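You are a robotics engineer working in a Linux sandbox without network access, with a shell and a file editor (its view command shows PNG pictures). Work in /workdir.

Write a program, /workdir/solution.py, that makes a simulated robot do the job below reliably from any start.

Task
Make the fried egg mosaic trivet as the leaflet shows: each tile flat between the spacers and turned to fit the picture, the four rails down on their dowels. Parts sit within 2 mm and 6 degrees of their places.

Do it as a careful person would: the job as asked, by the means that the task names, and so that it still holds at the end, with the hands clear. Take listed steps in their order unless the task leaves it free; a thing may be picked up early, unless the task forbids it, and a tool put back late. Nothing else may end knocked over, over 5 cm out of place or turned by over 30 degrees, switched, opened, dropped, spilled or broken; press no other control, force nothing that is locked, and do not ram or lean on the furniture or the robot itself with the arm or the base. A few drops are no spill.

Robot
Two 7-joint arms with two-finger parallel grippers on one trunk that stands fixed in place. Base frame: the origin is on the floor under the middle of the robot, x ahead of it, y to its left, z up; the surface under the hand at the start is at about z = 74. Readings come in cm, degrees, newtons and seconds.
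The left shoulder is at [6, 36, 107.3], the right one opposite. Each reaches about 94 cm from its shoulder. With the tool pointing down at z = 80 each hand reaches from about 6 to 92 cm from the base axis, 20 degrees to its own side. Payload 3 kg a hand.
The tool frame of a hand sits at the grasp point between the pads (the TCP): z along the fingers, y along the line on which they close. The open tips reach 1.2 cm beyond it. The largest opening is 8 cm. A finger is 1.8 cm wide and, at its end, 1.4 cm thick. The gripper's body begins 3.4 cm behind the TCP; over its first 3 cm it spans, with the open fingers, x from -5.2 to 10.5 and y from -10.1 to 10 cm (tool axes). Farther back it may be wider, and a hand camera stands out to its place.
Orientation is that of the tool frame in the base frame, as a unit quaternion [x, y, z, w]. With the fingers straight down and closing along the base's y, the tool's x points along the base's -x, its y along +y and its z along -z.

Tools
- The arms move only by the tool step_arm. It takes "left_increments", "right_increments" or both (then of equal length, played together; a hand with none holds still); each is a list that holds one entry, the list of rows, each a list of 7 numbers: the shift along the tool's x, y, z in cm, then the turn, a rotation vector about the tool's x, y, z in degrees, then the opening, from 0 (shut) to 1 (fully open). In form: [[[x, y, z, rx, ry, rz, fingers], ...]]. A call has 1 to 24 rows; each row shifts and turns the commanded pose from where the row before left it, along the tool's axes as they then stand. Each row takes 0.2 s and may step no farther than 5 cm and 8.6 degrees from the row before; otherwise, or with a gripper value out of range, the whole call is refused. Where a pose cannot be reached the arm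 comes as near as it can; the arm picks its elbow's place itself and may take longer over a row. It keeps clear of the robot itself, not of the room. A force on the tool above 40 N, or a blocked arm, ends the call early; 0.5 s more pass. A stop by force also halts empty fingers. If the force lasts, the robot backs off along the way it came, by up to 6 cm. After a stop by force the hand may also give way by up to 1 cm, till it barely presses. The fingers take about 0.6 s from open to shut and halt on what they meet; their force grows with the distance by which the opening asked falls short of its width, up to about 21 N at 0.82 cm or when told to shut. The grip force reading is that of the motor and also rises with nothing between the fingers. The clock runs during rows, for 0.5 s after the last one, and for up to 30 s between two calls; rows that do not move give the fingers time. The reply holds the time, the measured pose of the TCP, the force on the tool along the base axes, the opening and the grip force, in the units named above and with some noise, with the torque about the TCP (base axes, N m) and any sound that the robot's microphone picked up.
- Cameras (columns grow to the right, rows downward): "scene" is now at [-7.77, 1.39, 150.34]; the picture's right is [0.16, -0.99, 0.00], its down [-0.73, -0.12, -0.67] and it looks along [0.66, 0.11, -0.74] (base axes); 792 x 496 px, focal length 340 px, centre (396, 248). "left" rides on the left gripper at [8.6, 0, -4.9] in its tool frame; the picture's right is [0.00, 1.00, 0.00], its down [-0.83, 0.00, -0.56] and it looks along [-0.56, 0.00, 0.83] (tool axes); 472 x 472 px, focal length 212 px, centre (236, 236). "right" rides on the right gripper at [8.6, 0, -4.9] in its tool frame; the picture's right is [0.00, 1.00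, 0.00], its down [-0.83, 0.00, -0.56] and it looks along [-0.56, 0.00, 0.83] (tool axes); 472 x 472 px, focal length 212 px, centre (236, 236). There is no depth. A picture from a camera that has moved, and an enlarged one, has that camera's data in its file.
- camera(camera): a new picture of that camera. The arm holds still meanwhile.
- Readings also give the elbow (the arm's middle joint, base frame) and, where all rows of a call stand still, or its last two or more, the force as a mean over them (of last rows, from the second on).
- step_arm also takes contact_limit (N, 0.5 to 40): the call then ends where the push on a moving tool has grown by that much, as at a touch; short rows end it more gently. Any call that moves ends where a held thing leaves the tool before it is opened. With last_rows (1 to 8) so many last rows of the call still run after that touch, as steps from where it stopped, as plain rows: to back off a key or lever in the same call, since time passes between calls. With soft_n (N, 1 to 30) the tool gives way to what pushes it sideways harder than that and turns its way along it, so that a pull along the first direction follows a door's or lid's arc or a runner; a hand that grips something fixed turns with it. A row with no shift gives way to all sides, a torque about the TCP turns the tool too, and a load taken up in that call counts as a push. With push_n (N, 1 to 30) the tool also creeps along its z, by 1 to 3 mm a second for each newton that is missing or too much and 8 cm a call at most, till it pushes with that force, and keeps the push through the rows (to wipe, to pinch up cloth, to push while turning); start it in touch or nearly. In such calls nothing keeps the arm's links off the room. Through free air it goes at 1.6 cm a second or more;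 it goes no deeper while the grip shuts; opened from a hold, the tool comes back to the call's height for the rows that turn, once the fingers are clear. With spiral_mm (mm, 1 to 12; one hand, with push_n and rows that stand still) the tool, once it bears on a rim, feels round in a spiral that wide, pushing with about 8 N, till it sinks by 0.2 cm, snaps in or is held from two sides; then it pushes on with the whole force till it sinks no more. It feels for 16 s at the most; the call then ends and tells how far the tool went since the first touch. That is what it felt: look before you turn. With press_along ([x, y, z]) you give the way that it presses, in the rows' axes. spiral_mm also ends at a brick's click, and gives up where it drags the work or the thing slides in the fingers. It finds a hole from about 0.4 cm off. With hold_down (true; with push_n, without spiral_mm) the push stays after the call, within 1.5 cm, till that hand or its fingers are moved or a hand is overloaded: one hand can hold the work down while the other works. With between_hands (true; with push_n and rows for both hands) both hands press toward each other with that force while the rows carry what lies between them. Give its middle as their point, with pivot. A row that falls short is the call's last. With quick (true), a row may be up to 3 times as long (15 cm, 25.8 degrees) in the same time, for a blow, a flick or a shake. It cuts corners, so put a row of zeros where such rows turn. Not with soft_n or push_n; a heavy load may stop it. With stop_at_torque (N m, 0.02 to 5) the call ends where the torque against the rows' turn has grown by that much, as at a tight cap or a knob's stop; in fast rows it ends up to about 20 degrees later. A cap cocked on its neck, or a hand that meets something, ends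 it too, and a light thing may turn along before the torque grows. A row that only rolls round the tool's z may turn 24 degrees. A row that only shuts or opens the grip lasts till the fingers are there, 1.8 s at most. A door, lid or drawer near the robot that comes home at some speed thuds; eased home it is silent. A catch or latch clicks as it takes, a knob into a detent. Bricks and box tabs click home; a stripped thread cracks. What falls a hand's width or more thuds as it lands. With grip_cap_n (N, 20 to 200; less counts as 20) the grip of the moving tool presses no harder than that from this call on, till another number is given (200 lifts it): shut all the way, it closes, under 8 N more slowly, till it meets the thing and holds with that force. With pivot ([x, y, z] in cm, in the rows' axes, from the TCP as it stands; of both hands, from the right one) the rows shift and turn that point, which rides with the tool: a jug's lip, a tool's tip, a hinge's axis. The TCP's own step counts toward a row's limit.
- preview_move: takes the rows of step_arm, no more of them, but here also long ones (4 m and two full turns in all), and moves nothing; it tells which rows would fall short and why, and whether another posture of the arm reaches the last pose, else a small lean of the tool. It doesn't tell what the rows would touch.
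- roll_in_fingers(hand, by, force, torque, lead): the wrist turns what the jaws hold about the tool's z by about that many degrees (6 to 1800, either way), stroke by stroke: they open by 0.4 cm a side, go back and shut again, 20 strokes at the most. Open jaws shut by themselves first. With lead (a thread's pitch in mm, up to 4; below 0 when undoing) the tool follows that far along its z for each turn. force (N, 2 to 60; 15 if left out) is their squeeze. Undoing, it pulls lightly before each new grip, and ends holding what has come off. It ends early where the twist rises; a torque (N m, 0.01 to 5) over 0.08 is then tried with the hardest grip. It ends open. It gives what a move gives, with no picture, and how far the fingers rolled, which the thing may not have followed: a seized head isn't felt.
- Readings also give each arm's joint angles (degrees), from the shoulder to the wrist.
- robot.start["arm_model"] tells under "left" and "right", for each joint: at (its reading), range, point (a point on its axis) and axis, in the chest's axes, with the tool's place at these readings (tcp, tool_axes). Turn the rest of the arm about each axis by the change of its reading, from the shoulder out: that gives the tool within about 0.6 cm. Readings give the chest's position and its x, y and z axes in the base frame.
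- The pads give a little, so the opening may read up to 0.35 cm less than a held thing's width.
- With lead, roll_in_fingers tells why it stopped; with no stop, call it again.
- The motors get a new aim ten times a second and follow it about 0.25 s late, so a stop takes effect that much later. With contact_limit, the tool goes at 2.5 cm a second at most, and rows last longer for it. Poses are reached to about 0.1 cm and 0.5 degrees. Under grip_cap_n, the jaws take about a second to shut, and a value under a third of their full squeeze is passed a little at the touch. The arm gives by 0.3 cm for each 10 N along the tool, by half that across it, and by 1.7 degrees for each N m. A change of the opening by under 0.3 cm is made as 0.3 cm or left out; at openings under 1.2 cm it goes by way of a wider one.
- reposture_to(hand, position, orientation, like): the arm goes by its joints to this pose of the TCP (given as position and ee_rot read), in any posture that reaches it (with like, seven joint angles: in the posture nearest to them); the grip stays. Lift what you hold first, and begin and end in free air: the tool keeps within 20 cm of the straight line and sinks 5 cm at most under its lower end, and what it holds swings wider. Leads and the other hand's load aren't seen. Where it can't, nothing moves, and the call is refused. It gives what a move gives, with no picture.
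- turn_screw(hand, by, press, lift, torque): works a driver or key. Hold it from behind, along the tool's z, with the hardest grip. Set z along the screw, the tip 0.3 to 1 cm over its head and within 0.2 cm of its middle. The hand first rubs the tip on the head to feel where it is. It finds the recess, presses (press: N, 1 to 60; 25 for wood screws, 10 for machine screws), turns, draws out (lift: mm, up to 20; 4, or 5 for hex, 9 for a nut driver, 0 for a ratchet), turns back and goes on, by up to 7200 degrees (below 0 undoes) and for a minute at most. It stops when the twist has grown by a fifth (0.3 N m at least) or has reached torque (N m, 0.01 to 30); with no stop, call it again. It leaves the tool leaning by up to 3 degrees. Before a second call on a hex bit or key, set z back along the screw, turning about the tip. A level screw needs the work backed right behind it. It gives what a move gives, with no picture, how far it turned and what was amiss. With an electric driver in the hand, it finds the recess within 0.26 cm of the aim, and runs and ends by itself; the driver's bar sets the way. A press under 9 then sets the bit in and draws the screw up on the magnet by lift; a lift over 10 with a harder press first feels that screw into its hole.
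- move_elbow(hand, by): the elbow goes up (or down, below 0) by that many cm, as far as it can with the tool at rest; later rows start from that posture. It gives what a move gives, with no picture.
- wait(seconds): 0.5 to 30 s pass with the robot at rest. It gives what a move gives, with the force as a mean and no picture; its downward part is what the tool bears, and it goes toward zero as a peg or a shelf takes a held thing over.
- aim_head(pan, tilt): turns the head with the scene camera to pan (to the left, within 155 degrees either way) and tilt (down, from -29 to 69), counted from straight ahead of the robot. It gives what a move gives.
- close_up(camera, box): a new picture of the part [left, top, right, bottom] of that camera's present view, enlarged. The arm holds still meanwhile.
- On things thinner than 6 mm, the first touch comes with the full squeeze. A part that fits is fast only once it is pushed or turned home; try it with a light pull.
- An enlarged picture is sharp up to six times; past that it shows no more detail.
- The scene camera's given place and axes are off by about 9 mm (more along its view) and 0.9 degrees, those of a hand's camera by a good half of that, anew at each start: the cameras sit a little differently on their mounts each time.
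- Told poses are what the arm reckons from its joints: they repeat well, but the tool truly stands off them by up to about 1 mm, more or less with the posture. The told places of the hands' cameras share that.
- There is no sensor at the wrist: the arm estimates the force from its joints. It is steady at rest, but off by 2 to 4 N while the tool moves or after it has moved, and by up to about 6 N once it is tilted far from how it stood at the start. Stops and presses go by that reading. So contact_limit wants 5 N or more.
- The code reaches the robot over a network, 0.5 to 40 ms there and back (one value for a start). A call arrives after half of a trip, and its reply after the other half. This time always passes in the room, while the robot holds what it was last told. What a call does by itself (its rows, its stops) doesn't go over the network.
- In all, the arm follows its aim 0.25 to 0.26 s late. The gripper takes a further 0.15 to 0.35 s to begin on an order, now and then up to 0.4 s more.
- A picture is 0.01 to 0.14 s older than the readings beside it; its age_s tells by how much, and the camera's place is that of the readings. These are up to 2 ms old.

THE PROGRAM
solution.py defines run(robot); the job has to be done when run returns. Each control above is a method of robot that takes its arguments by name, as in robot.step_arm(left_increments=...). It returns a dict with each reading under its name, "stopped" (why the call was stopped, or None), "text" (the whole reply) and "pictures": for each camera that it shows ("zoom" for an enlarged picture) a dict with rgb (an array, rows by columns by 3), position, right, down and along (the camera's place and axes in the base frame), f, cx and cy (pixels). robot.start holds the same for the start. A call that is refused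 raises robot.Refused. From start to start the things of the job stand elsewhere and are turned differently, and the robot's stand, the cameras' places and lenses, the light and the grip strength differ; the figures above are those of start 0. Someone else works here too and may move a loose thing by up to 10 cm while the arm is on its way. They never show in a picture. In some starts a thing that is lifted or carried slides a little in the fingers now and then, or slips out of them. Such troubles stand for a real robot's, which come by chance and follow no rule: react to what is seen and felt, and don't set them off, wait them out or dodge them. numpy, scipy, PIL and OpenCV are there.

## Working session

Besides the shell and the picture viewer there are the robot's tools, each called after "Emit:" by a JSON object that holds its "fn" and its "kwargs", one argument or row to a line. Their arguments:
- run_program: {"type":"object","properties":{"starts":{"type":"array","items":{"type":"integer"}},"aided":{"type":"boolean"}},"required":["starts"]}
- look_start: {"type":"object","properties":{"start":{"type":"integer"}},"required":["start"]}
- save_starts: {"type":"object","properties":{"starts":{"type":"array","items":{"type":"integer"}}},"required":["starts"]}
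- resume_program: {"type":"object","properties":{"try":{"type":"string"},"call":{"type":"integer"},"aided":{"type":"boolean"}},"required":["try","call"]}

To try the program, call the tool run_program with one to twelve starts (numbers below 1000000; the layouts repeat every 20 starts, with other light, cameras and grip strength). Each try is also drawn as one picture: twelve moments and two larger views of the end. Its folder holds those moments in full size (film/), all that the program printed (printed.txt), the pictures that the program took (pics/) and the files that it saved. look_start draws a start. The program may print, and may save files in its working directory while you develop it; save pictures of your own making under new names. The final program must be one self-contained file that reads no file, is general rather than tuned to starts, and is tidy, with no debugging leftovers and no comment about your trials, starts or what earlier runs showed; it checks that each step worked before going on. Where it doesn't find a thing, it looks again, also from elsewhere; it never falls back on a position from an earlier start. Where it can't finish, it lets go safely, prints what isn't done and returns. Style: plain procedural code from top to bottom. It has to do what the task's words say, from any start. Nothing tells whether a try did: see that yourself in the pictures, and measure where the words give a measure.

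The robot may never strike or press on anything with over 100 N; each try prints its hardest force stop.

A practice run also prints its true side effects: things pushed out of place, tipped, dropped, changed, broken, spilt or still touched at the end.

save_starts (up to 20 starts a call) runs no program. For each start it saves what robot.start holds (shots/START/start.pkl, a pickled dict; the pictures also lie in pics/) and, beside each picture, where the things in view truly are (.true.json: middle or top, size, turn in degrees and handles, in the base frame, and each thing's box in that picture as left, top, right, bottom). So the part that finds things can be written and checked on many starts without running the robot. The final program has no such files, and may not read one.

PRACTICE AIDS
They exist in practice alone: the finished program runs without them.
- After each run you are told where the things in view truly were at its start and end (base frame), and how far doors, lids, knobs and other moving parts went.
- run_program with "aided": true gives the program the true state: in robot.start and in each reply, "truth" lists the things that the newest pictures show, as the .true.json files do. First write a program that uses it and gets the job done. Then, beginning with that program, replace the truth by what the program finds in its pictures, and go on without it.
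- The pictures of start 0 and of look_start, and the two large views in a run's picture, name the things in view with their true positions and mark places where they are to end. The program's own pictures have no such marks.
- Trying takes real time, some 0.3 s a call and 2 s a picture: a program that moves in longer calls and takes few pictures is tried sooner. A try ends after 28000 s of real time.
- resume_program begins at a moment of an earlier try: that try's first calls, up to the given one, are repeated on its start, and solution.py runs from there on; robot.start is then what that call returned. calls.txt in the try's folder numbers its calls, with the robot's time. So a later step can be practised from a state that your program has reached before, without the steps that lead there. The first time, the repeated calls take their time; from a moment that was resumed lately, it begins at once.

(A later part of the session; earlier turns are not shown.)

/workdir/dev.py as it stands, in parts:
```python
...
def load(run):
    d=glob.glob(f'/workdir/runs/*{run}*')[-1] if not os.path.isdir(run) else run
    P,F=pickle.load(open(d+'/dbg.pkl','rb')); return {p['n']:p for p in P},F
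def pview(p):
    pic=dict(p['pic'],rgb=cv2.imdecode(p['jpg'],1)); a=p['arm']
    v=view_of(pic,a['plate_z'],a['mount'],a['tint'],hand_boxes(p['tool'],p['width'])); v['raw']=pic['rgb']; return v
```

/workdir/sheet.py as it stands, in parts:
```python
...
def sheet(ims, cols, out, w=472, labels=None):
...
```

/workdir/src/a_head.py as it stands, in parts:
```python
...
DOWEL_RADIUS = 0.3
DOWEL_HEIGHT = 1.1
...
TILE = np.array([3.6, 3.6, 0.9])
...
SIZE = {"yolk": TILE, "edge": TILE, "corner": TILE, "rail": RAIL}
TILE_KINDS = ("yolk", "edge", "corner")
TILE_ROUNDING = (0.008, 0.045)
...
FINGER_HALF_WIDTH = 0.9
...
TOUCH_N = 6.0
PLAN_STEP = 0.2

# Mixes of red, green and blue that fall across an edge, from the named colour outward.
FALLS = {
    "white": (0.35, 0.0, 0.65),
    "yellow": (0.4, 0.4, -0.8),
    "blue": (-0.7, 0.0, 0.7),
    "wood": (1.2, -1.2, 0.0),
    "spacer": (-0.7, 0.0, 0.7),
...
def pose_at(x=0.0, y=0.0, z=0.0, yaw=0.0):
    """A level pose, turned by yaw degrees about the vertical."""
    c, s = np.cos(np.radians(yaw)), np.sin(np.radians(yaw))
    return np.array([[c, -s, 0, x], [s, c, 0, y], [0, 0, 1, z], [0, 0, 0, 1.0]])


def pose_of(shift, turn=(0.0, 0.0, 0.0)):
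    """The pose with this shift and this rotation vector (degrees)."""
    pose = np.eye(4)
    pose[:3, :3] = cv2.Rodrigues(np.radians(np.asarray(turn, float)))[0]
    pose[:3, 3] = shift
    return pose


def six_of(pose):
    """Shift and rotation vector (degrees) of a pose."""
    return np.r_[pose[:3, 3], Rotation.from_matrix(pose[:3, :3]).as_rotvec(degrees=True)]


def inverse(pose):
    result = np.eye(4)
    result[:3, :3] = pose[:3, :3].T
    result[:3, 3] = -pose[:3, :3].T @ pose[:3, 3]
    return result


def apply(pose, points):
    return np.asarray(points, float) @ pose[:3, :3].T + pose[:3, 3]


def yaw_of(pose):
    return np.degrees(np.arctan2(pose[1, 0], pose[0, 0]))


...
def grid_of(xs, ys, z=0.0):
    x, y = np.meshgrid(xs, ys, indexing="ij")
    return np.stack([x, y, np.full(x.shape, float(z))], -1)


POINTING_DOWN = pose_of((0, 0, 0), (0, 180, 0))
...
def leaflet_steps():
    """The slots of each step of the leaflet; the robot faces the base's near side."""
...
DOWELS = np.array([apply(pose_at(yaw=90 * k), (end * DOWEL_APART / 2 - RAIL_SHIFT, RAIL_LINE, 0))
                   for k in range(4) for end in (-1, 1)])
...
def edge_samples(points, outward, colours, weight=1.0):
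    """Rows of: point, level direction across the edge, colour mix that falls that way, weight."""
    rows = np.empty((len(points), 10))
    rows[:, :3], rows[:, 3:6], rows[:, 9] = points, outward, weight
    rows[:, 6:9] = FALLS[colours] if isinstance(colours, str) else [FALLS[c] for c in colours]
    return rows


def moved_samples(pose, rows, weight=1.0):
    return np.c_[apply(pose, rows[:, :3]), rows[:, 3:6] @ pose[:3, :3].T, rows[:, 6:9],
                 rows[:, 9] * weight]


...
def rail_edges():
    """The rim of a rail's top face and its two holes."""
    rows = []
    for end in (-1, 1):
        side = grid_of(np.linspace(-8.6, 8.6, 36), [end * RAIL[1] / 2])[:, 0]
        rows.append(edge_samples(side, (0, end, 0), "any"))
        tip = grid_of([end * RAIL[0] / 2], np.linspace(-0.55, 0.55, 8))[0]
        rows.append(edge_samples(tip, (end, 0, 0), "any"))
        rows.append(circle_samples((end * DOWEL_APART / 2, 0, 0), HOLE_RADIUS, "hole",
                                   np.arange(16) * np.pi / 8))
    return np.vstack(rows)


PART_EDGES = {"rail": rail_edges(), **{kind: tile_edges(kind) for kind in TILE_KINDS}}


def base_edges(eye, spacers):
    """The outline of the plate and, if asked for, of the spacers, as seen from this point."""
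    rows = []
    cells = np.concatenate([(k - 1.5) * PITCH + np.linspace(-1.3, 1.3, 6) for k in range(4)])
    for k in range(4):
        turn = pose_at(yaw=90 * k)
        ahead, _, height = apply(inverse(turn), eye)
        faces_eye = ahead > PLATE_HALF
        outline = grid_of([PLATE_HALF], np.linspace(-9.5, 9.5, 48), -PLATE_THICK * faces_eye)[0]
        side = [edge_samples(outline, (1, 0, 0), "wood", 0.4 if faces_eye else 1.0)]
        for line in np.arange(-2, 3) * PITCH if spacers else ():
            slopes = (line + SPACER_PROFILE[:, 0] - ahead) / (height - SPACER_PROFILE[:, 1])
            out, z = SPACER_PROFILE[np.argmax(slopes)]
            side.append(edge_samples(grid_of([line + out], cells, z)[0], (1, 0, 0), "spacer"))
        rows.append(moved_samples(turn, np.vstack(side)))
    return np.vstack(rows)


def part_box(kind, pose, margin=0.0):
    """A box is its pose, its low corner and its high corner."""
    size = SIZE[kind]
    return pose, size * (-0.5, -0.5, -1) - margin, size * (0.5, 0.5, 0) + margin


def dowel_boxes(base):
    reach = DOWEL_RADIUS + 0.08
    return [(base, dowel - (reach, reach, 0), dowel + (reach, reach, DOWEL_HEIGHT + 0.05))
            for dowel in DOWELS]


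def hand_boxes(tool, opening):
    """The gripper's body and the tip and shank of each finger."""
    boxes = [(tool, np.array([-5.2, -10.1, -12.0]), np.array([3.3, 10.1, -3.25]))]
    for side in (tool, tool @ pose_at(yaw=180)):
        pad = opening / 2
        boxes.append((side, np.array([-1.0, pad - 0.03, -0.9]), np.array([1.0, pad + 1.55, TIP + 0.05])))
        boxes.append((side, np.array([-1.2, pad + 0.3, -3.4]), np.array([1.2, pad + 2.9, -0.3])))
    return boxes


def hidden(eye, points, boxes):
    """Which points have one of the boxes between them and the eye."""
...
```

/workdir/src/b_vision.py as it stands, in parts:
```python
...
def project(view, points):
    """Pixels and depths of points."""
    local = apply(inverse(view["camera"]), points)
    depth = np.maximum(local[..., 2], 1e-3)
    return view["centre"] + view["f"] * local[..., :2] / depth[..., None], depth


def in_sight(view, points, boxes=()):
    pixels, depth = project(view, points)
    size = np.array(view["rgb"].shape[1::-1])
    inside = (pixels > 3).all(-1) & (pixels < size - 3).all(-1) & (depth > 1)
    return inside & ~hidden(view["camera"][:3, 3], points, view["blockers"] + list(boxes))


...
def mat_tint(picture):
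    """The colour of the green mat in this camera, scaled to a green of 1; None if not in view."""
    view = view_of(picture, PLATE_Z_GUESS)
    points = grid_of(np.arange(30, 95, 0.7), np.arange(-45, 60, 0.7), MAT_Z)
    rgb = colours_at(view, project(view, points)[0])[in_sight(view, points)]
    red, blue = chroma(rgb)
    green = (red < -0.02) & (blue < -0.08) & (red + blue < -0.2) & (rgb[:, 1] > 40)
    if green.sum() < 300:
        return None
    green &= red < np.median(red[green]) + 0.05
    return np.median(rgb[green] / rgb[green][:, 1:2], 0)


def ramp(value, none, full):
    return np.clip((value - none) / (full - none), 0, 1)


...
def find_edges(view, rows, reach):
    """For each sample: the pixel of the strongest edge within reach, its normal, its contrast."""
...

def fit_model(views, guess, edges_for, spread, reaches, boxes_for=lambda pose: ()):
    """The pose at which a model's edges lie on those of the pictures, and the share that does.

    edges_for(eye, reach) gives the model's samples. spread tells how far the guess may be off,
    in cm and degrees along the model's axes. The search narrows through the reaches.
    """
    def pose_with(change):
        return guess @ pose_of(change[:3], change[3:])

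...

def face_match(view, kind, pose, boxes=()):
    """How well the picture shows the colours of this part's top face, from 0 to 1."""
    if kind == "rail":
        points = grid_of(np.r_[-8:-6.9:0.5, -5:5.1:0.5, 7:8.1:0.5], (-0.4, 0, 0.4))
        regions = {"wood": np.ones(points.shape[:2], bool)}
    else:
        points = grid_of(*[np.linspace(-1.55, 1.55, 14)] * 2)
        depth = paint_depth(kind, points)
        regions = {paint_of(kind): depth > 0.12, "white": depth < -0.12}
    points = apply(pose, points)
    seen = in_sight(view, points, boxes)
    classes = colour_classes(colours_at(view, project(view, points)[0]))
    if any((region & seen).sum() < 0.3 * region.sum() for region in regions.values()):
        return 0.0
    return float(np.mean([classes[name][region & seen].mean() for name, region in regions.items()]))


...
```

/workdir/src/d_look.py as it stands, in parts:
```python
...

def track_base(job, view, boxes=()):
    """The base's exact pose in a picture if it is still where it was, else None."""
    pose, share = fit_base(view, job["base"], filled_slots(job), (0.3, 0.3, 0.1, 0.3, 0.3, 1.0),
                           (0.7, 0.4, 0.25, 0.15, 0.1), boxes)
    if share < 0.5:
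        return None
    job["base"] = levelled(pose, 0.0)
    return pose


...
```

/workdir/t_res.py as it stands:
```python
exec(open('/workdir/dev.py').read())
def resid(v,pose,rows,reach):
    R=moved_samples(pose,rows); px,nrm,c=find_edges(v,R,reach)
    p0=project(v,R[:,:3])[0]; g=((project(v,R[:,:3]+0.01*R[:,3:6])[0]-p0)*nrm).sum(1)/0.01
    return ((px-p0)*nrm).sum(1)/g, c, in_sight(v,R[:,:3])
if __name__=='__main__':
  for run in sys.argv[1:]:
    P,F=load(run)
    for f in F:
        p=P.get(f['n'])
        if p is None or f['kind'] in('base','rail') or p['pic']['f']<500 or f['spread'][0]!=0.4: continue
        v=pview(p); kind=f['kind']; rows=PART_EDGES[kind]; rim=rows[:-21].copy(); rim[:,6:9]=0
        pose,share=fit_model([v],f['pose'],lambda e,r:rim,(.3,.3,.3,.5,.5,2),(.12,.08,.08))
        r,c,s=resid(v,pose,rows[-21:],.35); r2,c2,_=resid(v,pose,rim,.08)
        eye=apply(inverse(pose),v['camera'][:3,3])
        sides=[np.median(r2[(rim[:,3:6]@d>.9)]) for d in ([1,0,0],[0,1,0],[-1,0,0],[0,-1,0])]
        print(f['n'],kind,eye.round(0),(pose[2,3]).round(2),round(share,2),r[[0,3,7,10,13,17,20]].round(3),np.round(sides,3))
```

View /workdir/tmp/a.png

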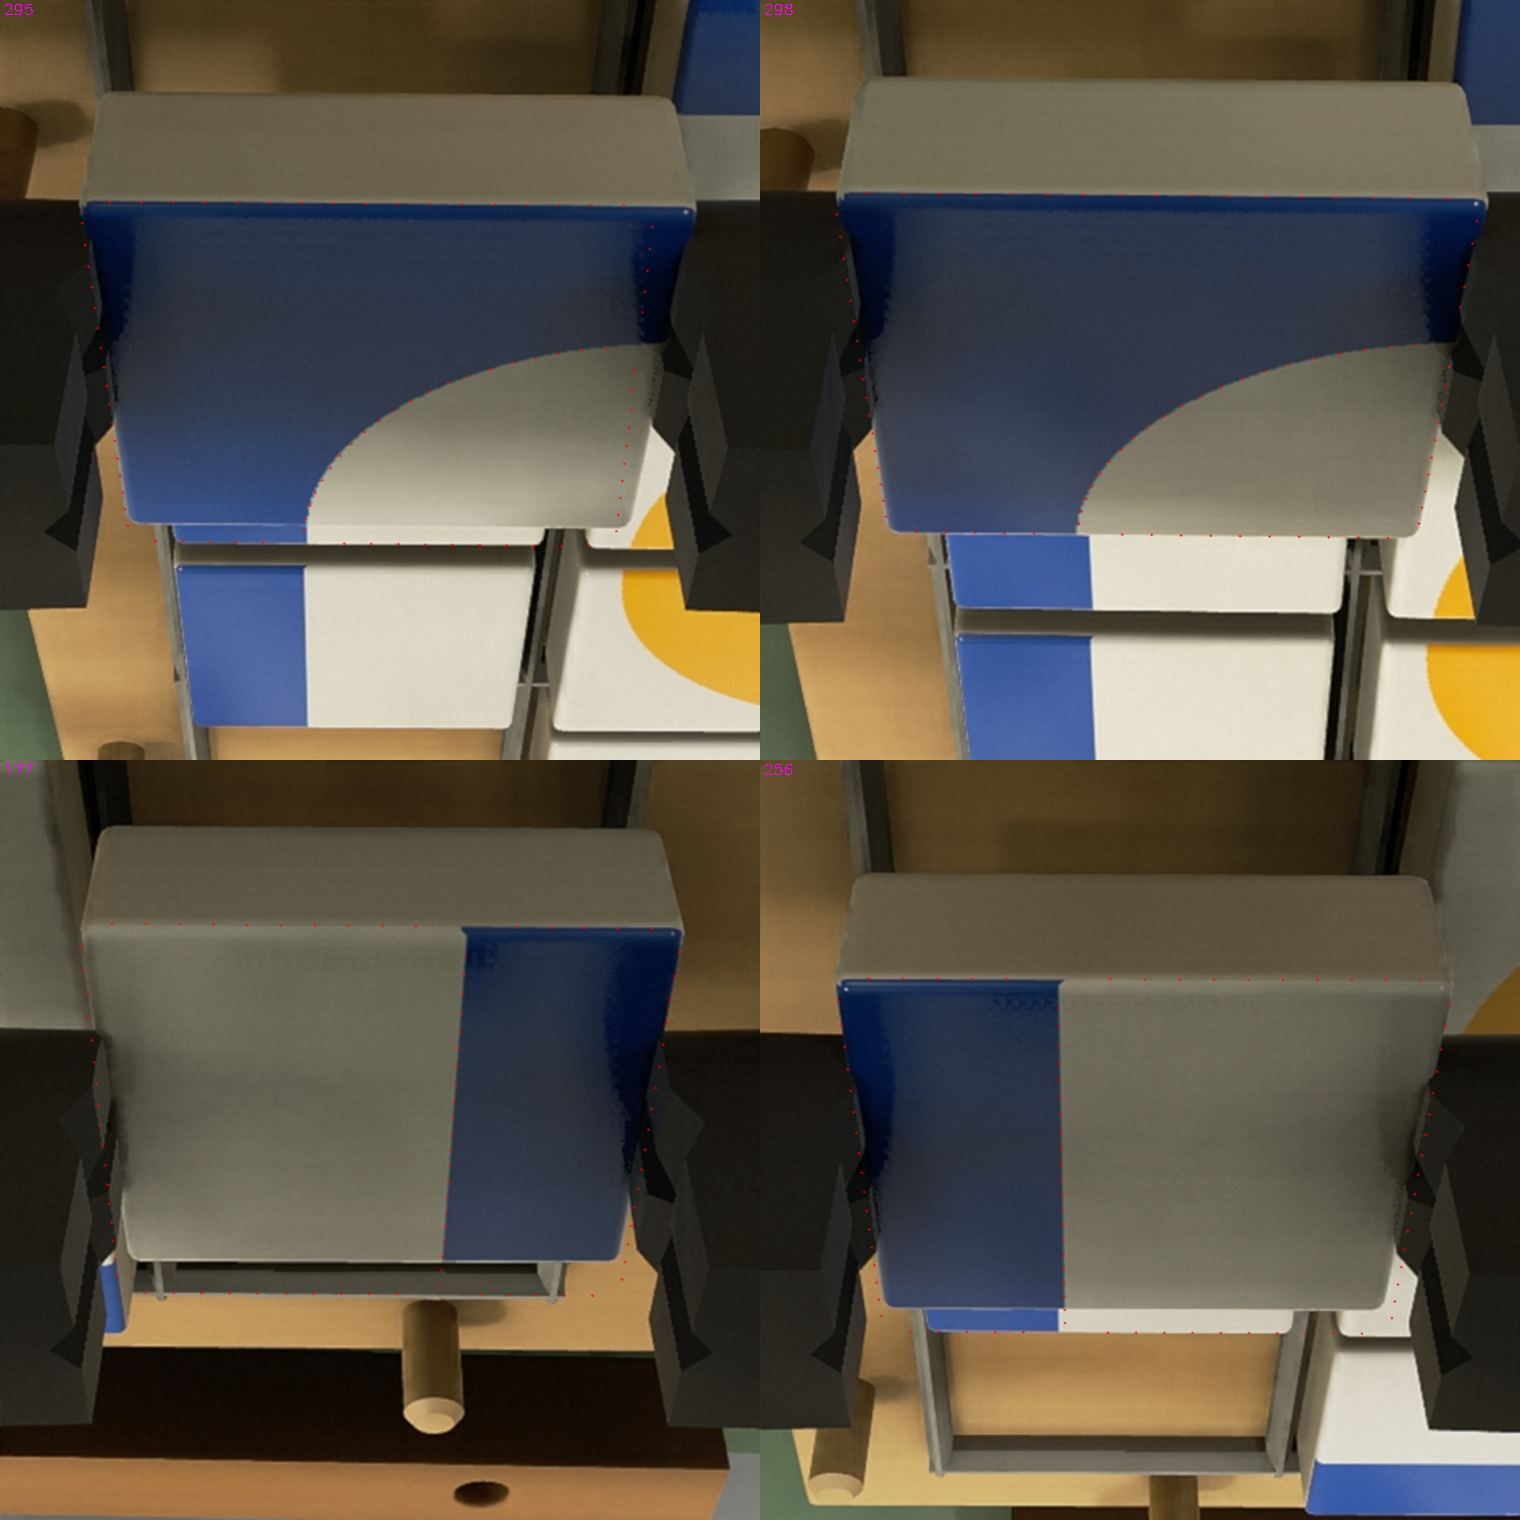

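```bash
cd /workdir && python - <<'E'
import re
p='src/b_vision.py'; s=open(p).read()
a=s.index('def fit_model('); b=s.index('def face_match(')
s=s[:a]+'''def fit_model(views, guess, edges_for, spread, reaches):
    """The pose at which a model's edges lie on those of the pictures, and the share that does.

    edges_for(eye, reach) gives the model's samples. spread tells how far the guess may be off,
    in cm and degrees along the model's axes. The search narrows through the reaches.
    """
    def pose_with(change):
        return guess @ pose_of(change[:3], change[3:])

    def misses(change, matches):
        pose = pose_with(change)
        return np.concatenate([((project(view, apply(pose, points))[0] - pixels) * normals).sum(1) / noise
                               for view, points, pixels, normals, noise in matches])

    change, prior, share = np.zeros(6), np.diag(1 / np.square(spread)), 0.0
    for reach in reaches:
        pose, matches, weights, expected = pose_with(change), [], [], 0.0
        for view in views:
            rows = edges_for(apply(inverse(pose), view["camera"][:3, 3]), reach)
            rows = rows[in_sight(view, apply(pose, rows[:, :3]))]
            if len(rows) < 8:
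                continue
            pixels, normals, contrast = find_edges(view, moved_samples(pose, rows), reach)
            noise = 0.4 + 0.015 * view["f"] / project(view, apply(pose, rows[:, :3]))[1]
            matches.append((view, rows[:, :3], pixels, normals, noise))
            weights.append(rows[:, 9] * ramp(contrast, 6, 20))
            expected += rows[:, 9].sum()
        if not matches:
            return guess, 0.0
        weights = np.concatenate(weights)
        for scale in np.geomspace(max(1.0, 12 * reach), max(1.0, 3 * reach), 4):
            miss = misses(change, matches)
            slopes = np.stack([(misses(change + 1e-3 * axis, matches) - miss) / 1e-3
                               for axis in np.eye(6)], 1)
            weighted = slopes.T * weights / (1 + (miss / scale) ** 2) ** 2
            change -= np.linalg.solve(weighted @ slopes + prior, weighted @ miss + prior @ change)
        share = (weights * (np.abs(misses(change, matches)) < 1.5)).sum() / expected
    return pose_with(change), share


def in_any_light(rows):
    """The samples without the demand that white be brighter than what lies beside it."""
    rows = rows.copy()
    rows[(rows[:, 6:9] == FALLS["white"]).all(1), 6:9] = FALLS["any"]
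    return rows


def fit_part(views, kind, guess, spread, reaches):
    rows, plain = PART_EDGES[kind], in_any_light(PART_EDGES[kind])
    return fit_model(views, guess, lambda eye, reach: rows if reach > 0.25 else plain, spread, reaches)


def fit_held(view, kind, tool, grip):
    """Fit a part in the hand's shade; it may have slid or tipped between the pads."""
    along, across, _ = np.abs(apply(inverse(grip), PART_EDGES[kind][:, :3])).T
    rows = PART_EDGES[kind][(along > FINGER_HALF_WIDTH + 0.3) | (across < SIZE[kind][1] / 2 - 0.3)]
    rows = np.vstack([in_any_light(rows), lower_edges(kind, apply(grip @ inverse(tool), view["camera"][:3, 3]))])
    best = (None, 0.0)
    for slide, sink, tip in SLIDES:
        guess = tool @ pose_of((slide, 0, sink), (0, tip, 0)) @ inverse(grip)
        pose, share = fit_model([view], guess, lambda eye, reach: rows, (0.2, 0.2, 0.15, 2, 2, 1),
                                (0.25, 0.15, 0.1, 0.08))
        if best[0] is None or share > best[1] + 0.02:
            best = (pose, share)
        if share > 0.9:
            break
    return best


def fit_base(view, guess, filled, spread, reaches):
    """Fit the base, helped by the parts in its filled slots, which have some play."""
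    boxes = {slot["name"]: part_box(slot["kind"], slot["local"], 0.12) for slot in filled}
    rails = [slot["name"] for slot in filled if slot["kind"] == "rail"]

    def visible(eye, rows, names):
        return rows[~hidden(eye, rows[:, :3], [boxes[name] for name in names] + DOWEL_BOXES)]

    def edges_for(eye, reach):
        rows = [visible(eye, base_edges(eye, reach < 0.6), boxes)]
        for slot in filled:
            own = moved_samples(slot["local"], PART_EDGES[slot["kind"]], 0.2)
            rows.append(visible(eye, own, [name for name in rails if name != slot["name"]]))
        return np.vstack(rows)

    return fit_model([view], guess, edges_for, spread, reaches)


def without(view, kind, pose):
    """The view with what this part covers left out."""
    return {**view, "blockers": view["blockers"] + [part_box(kind, pose, 0.15)]}


'''+s[b:]
s=s.replace('''def in_sight(view, points, boxes=()):''','''def in_sight(view, points):''').replace('view["blockers"] + list(boxes))','view["blockers"])')
s=s.replace('def face_match(view, kind, pose, boxes=()):','def face_match(view, kind, pose):').replace('in_sight(view, points, boxes)','in_sight(view, points)')
open(p,'w').write(s)
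p='src/a_head.py'; s=open(p).read()
s=s.replace('''def base_edges(eye, spacers):''','''def lower_edges(kind, eye):
    """The lower edges of those sides of a tile that face the eye squarely."""
    half = TILE[0] / 2
    edge = grid_of([half - TILE_ROUNDING[0]], np.linspace(-1.6, 1.6, 17), TILE_ROUNDING[1] - TILE[2])[0]
    turns = [pose_at(yaw=90 * k) for k in range(4) if kind in TILE_KINDS]
    return np.vstack([np.zeros((0, 10))] + [edge_samples(apply(turn, edge), turn[:3, 0], "any")
                                            for turn in turns if eye @ turn[:3, 0] > 2 * half])


def base_edges(eye, spacers):''')
a=s.index('def dowel_boxes('); b=s.index('def hand_boxes(')
s=s[:a]+'''DOWEL_BOXES = [(pose_at(*dowel), (DOWEL_RADIUS + 0.08) * np.array([-1, -1, 0]),
                np.array([DOWEL_RADIUS, DOWEL_RADIUS, DOWEL_HEIGHT]) + 0.08) for dowel in DOWELS]


'''+s[b:]
s=s.replace('''PLAN_STEP = 0.2
''','''PLAN_STEP = 0.2
SLIDES = list(product((0, 0.4, -0.4, 0.8, -0.8, 1.3, -1.3), (0, 0.25), (0, 6, -6)))
''')
open(p,'w').write(s)
p='src/d_look.py'; s=open(p).read()
s=s.replace('def track_base(job, view, boxes=()):','def track_base(job, view):').replace('(0.7, 0.4, 0.25, 0.15, 0.1), boxes)','(0.7, 0.4, 0.25, 0.15, 0.1))')
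open(p,'w').write(s)
E
cat > t_new.py <<'E'
exec(open('/workdir/t_res.py').read().split("if __name__")[0])
ALL={s['name']:s for st in leaflet_steps() for s in st}
for run in sys.argv[1:]:
    P,F=load(run); acc=[]
    for f in F:
        p=P.get(f['n'])
        if p is None or f['kind']=='base' or f['spread'][0]!=0.3: continue
        v=pview(p); kind=f['kind']; tool=p['tool']; grip=inverse(f['guess'])@tool
        t0=time.time(); pose,share=fit_held(v,kind,tool,grip); dt=time.time()-t0
        def it(q):
            q=inverse(tool@POINTING_DOWN)@q; return six_of(q@pose_at(yaw=-90*round(yaw_of(q)/90))).round(2)
        low=lower_edges(kind,apply(inverse(pose),v['camera'][:3,3]))
        r=np.median(resid(v,pose,low,.08)[0]) if len(low) else 0
        n=f['n']-(kind!='rail'); vb=without(pview(P[n]),kind,pose); fb=[g for g in F if g['n']==n and g['kind']=='base'][-1]
        t0=time.time(); b,bs=fit_base(vb,fb['guess'],[ALL[k] for k in P[n]['filled']],(0.3, 0.3, 0.1, 0.3, 0.3, 1.0),(0.7, 0.4, 0.25, 0.15, 0.1)); db=time.time()-t0
        print(f['n'],p['hand'][0],kind[0],it(pose),round(share,2),'%.2f %.2f'%(r,dt),'|',six_of(inverse(fb['pose'])@b).round(2)[[0,1,2,5]],'z %.2f'%b[2,3],'%.2f %.2f %.2f'%(bs,fb['share'],db))
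E
python t_new.py 009_start2 009_start5
```

```text
41 l y [ 0.12  0.09 -0.8  -0.34 -0.4  -0.63] 0.99 -0.00 0.01 | [ 0. -0.  0. -0.] z -0.04 0.98 0.98 0.04
59 l y [-0.06 -0.01 -0.86 -0.39 -0.16  0.29] 1.0 0.00 0.01 | [-0.  0. -0.  0.] z -0.08 0.95 0.94 0.04
77 l y [-0.07  0.03 -0.8   0.04 -0.24  0.34] 0.99 0.00 0.01 | [0.   0.   0.   0.01] z -0.05 0.91 0.86 0.04
95 l y [ 0.21  0.04 -0.79  0.33  0.04 -0.57] 0.96 -0.00 0.01 | [ 0.  0. -0.  0.] z -0.03 0.95 0.91 0.05
121 l e [ 0.08  0.1  -0.81  0.03 -0.13  0.41] 0.97 0.00 0.01 | [ 0.  0. -0. -0.] z -0.05 0.94 0.90 0.06
139 l e [-0.05  0.04 -0.8  -0.31 -0.17  0.13] 1.0 0.00 0.01 | [-0.  0. -0. -0.] z -0.10 0.90 0.88 0.05
157 l e [-0.04  0.04 -0.79 -0.27 -0.16  0.19] 1.0 0.00 0.01 | [ 0.   -0.   -0.    0.01] z -0.02 0.93 0.86 0.06
177 r e [-0.08  0.01 -1.03  0.12 -0.2  -0.07] 1.0 -0.00 0.04 | [ 0.  0.  0. -0.] z -0.05 0.91 0.81 0.06
180 r e [-0.02  0.   -1.   -0.14 -0.43 -0.15] 0.97 -0.00 0.02 | [ 0.    0.    0.   -0.01] z -0.01 0.91 0.82 0.06
198 r e [ 0.07  0.04 -0.76 -0.15 -0.45  0.03] 1.0 0.00 0.01 | [-0.    0.    0.    0.01] z -0.04 0.94 0.89 0.05
216 r e [ 0.05  0.14 -0.74  0.22 -0.18 -0.12] 0.97 -0.00 0.02 | [-0.    0.    0.   -0.03] z -0.00 0.92 0.85 0.06
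236 l e [-0.06  0.03 -0.82 -0.35 -0.04  0.13] 0.93 -0.00 0.01 | [-0.   -0.    0.   -0.03] z -0.07 0.98 0.93 0.07
256 r e [ 0.05  0.03 -0.73 -0.24  0.01 -0.19] 0.94 -0.00 0.01 | [ 0.   -0.    0.   -0.01] z -0.01 0.94 0.86 0.07
259 r e [ 0.05  0.02 -0.76 -0.17  0.05 -0.14] 0.93 -0.00 0.01 | [-0.    0.    0.   -0.01] z -0.04 0.95 0.85 0.07
277 r c [-0.58  0.03 -0.76  0.26 -0.08 -0.3 ] 0.99 0.00 0.01 | [ 0.    0.   -0.   -0.05] z -0.03 0.93 0.76 0.07
295 r c [ 0.59  0.02 -0.77  0.71 -0.11  0.23] 0.97 0.01 0.01 | [-0. -0.  0.  0.] z -0.03 0.87 0.81 0.08
298 r c [ 0.63  0.   -0.78  0.88 -0.33  0.52] 0.96 0.01 0.01 | [-0.   -0.    0.   -0.01] z -0.02 0.90 0.83 0.07
301 r c [ 0.59 -0.01 -0.76  0.59 -0.01  0.32] 0.94 0.00 0.01 | [-0.   -0.    0.    0.01] z -0.04 0.86 0.82 0.07
304 r c [ 0.58  0.02 -0.77  1.13 -0.17  0.83] 0.95 0.01 0.01 | [-0.   -0.01  0.   -0.03] z -0.08 0.92 0.83 0.07
307 r c [ 0.6   0.03 -0.76  0.59 -0.16  0.37] 0.96 0.01 0.01 | [-0.01 -0.    0.   -0.  ] z -0.00 0.89 0.83 0.07
333 r c [-0.64  0.11 -0.76 -0.14 -0.08  0.06] 1.0 0.00 0.01 | [-0.   -0.01  0.01 -0.06] z 0.04 0.91 0.69 0.07
351 r c [ 0.66  0.09 -0.78  0.63 -0.4   0.6 ] 0.97 0.00 0.01 | [ 0.   -0.    0.01  0.02] z -0.01 0.88 0.80 0.08
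370 l r [-0.    0.07 -0.52  0.52  0.17 -0.08] 0.9 0.00 0.03 | [ 0.02 -0.01 -0.   -0.05] z -0.06 0.95 0.84 0.09
386 l r [ 0.05  0.09 -0.44  0.13 -1.21  0.05] 0.9 0.00 0.03 | [ 0.06  0.04 -0.04  0.1 ] z 0.01 0.82 0.77 0.09
390 l r [ 0.06  0.1  -0.57  0.25  0.46  0.02] 0.96 0.00 0.01 | [ 0.02 -0.    0.   -0.02] z 0.05 0.89 0.80 0.09
394 l r [ 0.07  0.11 -0.55  0.23  0.73 -0.01] 0.95 0.00 0.01 | [ 0.03  0.01 -0.   -0.03] z 0.03 0.87 0.79 0.09
398 l r [ 0.04  0.11 -0.56 -0.01  0.91  0.04] 0.94 0.00 0.01 | [ 0.02  0.01 -0.   -0.05] z 0.02 0.87 0.80 0.09
402 l r [ 0.04  0.12 -0.53 -0.16  0.87  0.06] 0.91 0.00 0.01 | [ 0.03  0.01 -0.01  0.03] z 0.08 0.86 0.78 0.09
41 l y [ 0.14  0.01 -0.77  0.08 -0.23  0.11] 0.91 -0.00 0.01 | [ 0. -0.  0. -0.] z -0.02 0.96 0.96 0.04
59 l y [-0.08 -0.05 -0.75 -1.23 -0.01 -0.37] 0.92 0.00 0.01 | [ 0.  0.  0. -0.] z 0.00 0.97 0.97 0.04
77 l y [ 0.11 -0.08 -0.84  0.33 -0.19  0.94] 0.95 0.00 0.01 | [ 0.  0. -0.  0.] z -0.01 0.95 0.92 0.05
95 l y [-0.09 -0.08 -0.68 -0.25  0.47  0.07] 0.9 -0.00 0.37 | [-0. -0. -0. -0.] z -0.02 0.91 0.91 0.04
113 l e [ 0.13 -0.03 -0.74 -0.49 -0.74  0.  ] 1.0 -0.01 0.01 | [-0.    0.   -0.   -0.01] z -0.03 0.93 0.88 0.05
131 l e [ 0.11 -0.1  -0.87  0.57  0.16 -0.08] 0.99 0.00 0.01 | [-0.   -0.   -0.   -0.01] z 0.02 0.91 0.88 0.04
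149 l e [ 0.   -0.01 -0.81  0.04 -0.11  0.19] 1.0 -0.00 0.01 | [ 0.    0.01  0.01 -0.02] z 0.00 0.92 0.86 0.06
167 l e [ 0.06 -0.05 -0.68 -0.2  -0.69 -0.41] 1.0 0.00 0.01 | [ 0.  0. -0.  0.] z 0.01 0.92 0.85 0.06
186 l e [ 0.26  0.01 -0.81 -0.43 -0.22 -0.02] 0.97 0.00 0.01 | [-0.01  0.01  0.01  0.09] z -0.00 0.87 0.77 0.06
204 l e [ 0.09 -0.09 -0.73 -0.54 -0.47 -0.42] 1.0 0.00 0.01 | [ 0.03  0.01 -0.02 -0.11] z -0.03 0.88 0.71 0.07
222 l e [ 0.11 -0.08 -0.84  0.21 -0.52  0.23] 0.96 -0.00 0.01 | [-0.   -0.   -0.   -0.01] z -0.00 0.94 0.90 0.07
240 l e [ 0.19 -0.02 -0.78 -0.52 -0.42  0.23] 1.0 0.00 0.01 | [-0.    0.    0.01 -0.01] z -0.03 0.88 0.78 0.07
272 l c [ 0.23 -0.09 -0.88  0.39 -0.03  0.43] 0.96 0.01 0.01 | [ 0.  0. -0.  0.] z -0.01 0.85 0.81 0.08
290 l c [ 0.63 -0.09 -0.81  0.33 -0.45  1.01] 0.96 0.00 0.01 | [-0.    0.   -0.    0.01] z 0.01 0.87 0.81 0.08
308 l c [-0.51 -0.02 -0.75 -0.14 -0.44 -0.21] 1.0 0.00 0.01 | [-0.04  0.01 -0.02 -0.14] z -0.02 0.89 0.75 0.08
326 l c [ 0.61 -0.01 -0.68 -0.32 -0.38  0.23] 1.0 0.01 0.01 | [ 0.   -0.    0.   -0.05] z -0.00 0.92 0.64 0.08
343 l r [ 0.04 -0.09 -0.41  0.01  0.93 -0.08] 0.86 0.00 0.39 | [ 0.04  0.01 -0.04  0.04] z -0.02 0.91 0.79 0.08
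383 r r [-0.14 -0.05 -0.65  0.78  0.44  0.03] 0.92 0.00 0.01 | [ 0.01  0.   -0.01 -0.04] z -0.01 0.57 0.51 0.09
385 r r [-0.11 -0.02 -0.63  1.4   0.39  0.02] 0.99 0.00 0.01 | [ 0.    0.    0.   -0.02] z 0.01 0.59 0.46 0.09
```

```bash
cd /workdir && cat > t_rail.py <<'E'
exec(open('/workdir/t_res.py').read().split("if __name__")[0])
ims=[];lab=[]
for run,n in (('009_start2',386),('009_start2',402),('009_start5',343)):
    P,F=load(run); p=P[n]; f=[f for f in F if f['n']==n and f['kind']=='rail'][-1]
    v=pview(p); tool=p['tool']; grip=inverse(f['guess'])@tool
    pose,share=fit_held(v,'rail',tool,grip)
    for x in (-8.9,-6,6,8.9):
        c=apply(pose,(x,0,0)); px,dep=project(v,c[None])
        r=max(1.2*v['f']/dep[0],10); x0,y0=int(px[0,0]-r),int(px[0,1]-r); w=int(2*r); s=360/w
        M=np.array([[s,0,-x0*s+0.5*s-0.5],[0,s,-y0*s+0.5*s-0.5]]); im=cv2.warpAffine(v['raw'],M,(360,360),flags=cv2.INTER_CUBIC)
        R=moved_samples(pose,PART_EDGES['rail']); e,_,c=find_edges(v,R,.08)
        for u,vv in project(v,R[:,:3])[0]: cv2.circle(im,(int(((u-x0)*s-.5)*16),int(((vv-y0)*s-.5)*16)),20,(255,0,0),-1,cv2.LINE_AA,4)
        for u,vv in e[c>8]: cv2.circle(im,(int(((u-x0)*s-.5)*16),int(((vv-y0)*s-.5)*16)),14,(0,255,255),-1,cv2.LINE_AA,4)
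        ims.append(im); lab.append(f'{n} {x}')
sheet(ims,4,'/workdir/tmp/a.png',360,lab)
E
python t_rail.py
```

```text
(no output)
```

View /workdir/tmp/a.png

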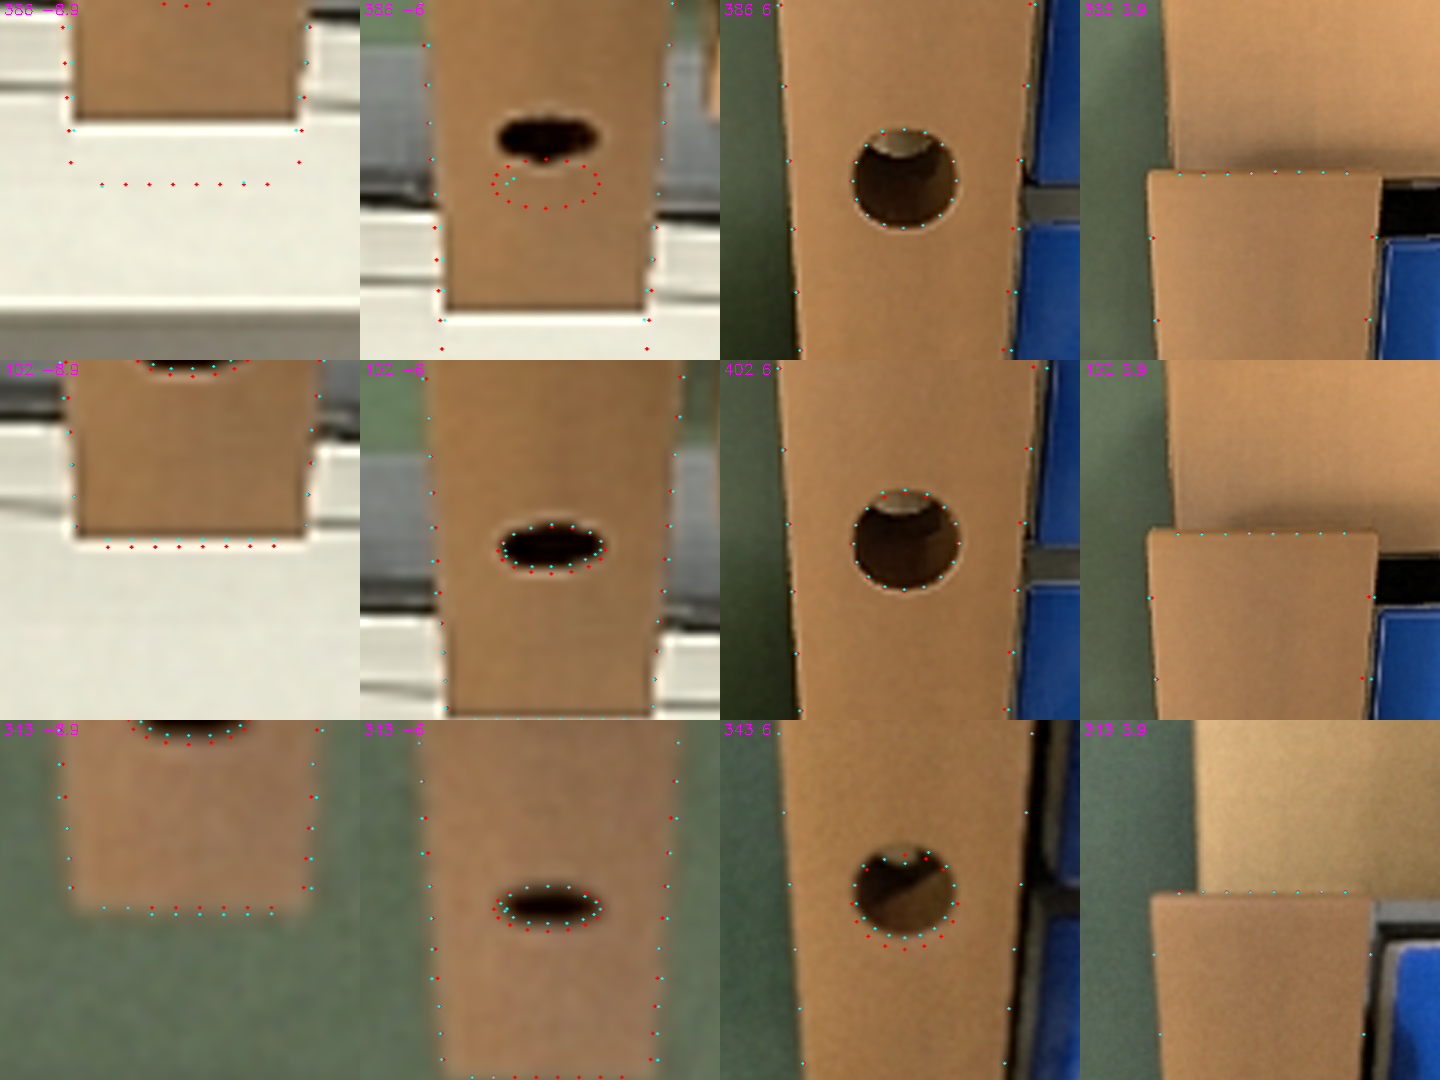

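```bash
cd /workdir && python - <<'E'
p='src/b_vision.py'; s=open(p).read()
a=s.index('def fit_held('); b=s.index('def fit_base(')
s=s[:a]+'''def fit_held(view, kind, tool, grip):
    """Fit a part in the hand's shade; it may have slid or tipped between the pads."""
    along, across, _ = np.abs(apply(inverse(grip), PART_EDGES[kind][:, :3])).T
    rows = PART_EDGES[kind][(along > FINGER_HALF_WIDTH + 0.3) | (across < SIZE[kind][1] / 2 - 0.3)]
    eye = apply(grip @ inverse(tool), view["camera"][:3, 3])
    rows = np.vstack([in_any_light(rows), lower_edges(kind, eye)])
    see_through = (rows[:, 6:9] == FALLS["hole"]).all(1) & (rows[:, 3] * np.sign(eye[0]) > 0.6)
    best = (None, 0.0)
    for slide, sink, tip in SLIDES:
        guess = tool @ pose_of((slide, 0, sink), (0, tip * TILE[0] / SIZE[kind][0], 0)) @ inverse(grip)
        pose, share = fit_model([view], guess, lambda eye, reach: rows[~see_through],
                                (0.2, 0.2, 0.15, 2, 2, 1), (0.25, 0.15, 0.1, 0.08))
        if best[0] is None or share > best[1] + 0.03:
            best = (pose, share)
        if share > 0.88:
            break
    return best


'''+s[b:]
open(p,'w').write(s)
p='src/a_head.py'; s=open(p).read()
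s=s.replace('rows.append(edge_samples(side, (0, end, 0), "any"))','rows.append(edge_samples(side, (0, end, 0), "any", 0.6))')
s=s.replace('np.arange(16) * np.pi / 8))\n    return np.vstack(rows)\n\n\nPART','np.arange(24) * np.pi / 12))\n    return np.vstack(rows)\n\n\nPART')
open(p,'w').write(s)
E
python t_new.py 009_start2 009_start5 | grep ' r \['; python t_rail.py
```

```text
370 l r [-0.    0.07 -0.53  0.5  -0.03 -0.1 ] 0.9 0.00 0.01 | [ 0.02 -0.01 -0.   -0.05] z -0.06 0.95 0.84 0.08
386 l r [ 0.05  0.1  -0.56 -0.06 -0.07  0.08] 0.91 0.00 0.01 | [ 0.06  0.04 -0.05  0.11] z 0.01 0.82 0.77 0.09
390 l r [ 0.06  0.1  -0.58  0.19  0.39  0.02] 0.98 0.00 0.01 | [ 0.02 -0.    0.   -0.03] z 0.05 0.89 0.80 0.09
394 l r [ 0.07  0.11 -0.55  0.07  0.63 -0.01] 0.95 0.00 0.01 | [ 0.03  0.01 -0.01 -0.03] z 0.03 0.88 0.79 0.09
398 l r [ 0.04  0.11 -0.58  0.3   1.   -0.05] 0.95 0.00 0.01 | [ 0.02  0.01 -0.   -0.05] z 0.02 0.87 0.80 0.10
402 l r [ 0.04  0.12 -0.53 -0.18  0.77  0.04] 0.94 0.00 0.01 | [ 0.03  0.01 -0.01  0.03] z 0.08 0.86 0.78 0.10
343 l r [ 0.03 -0.09 -0.52  0.21  0.28 -0.01] 0.94 0.00 0.01 | [ 0.04  0.01 -0.04  0.04] z -0.02 0.91 0.79 0.09
383 r r [-0.15 -0.04 -0.67  0.51  0.33  0.04] 0.94 0.00 0.01 | [ 0.01  0.   -0.01 -0.04] z -0.01 0.57 0.51 0.09
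385 r r [-0.11 -0.02 -0.65  1.21  0.28  0.02] 0.99 0.00 0.01 | [ 0.    0.    0.   -0.02] z 0.01 0.59 0.46 0.09
```

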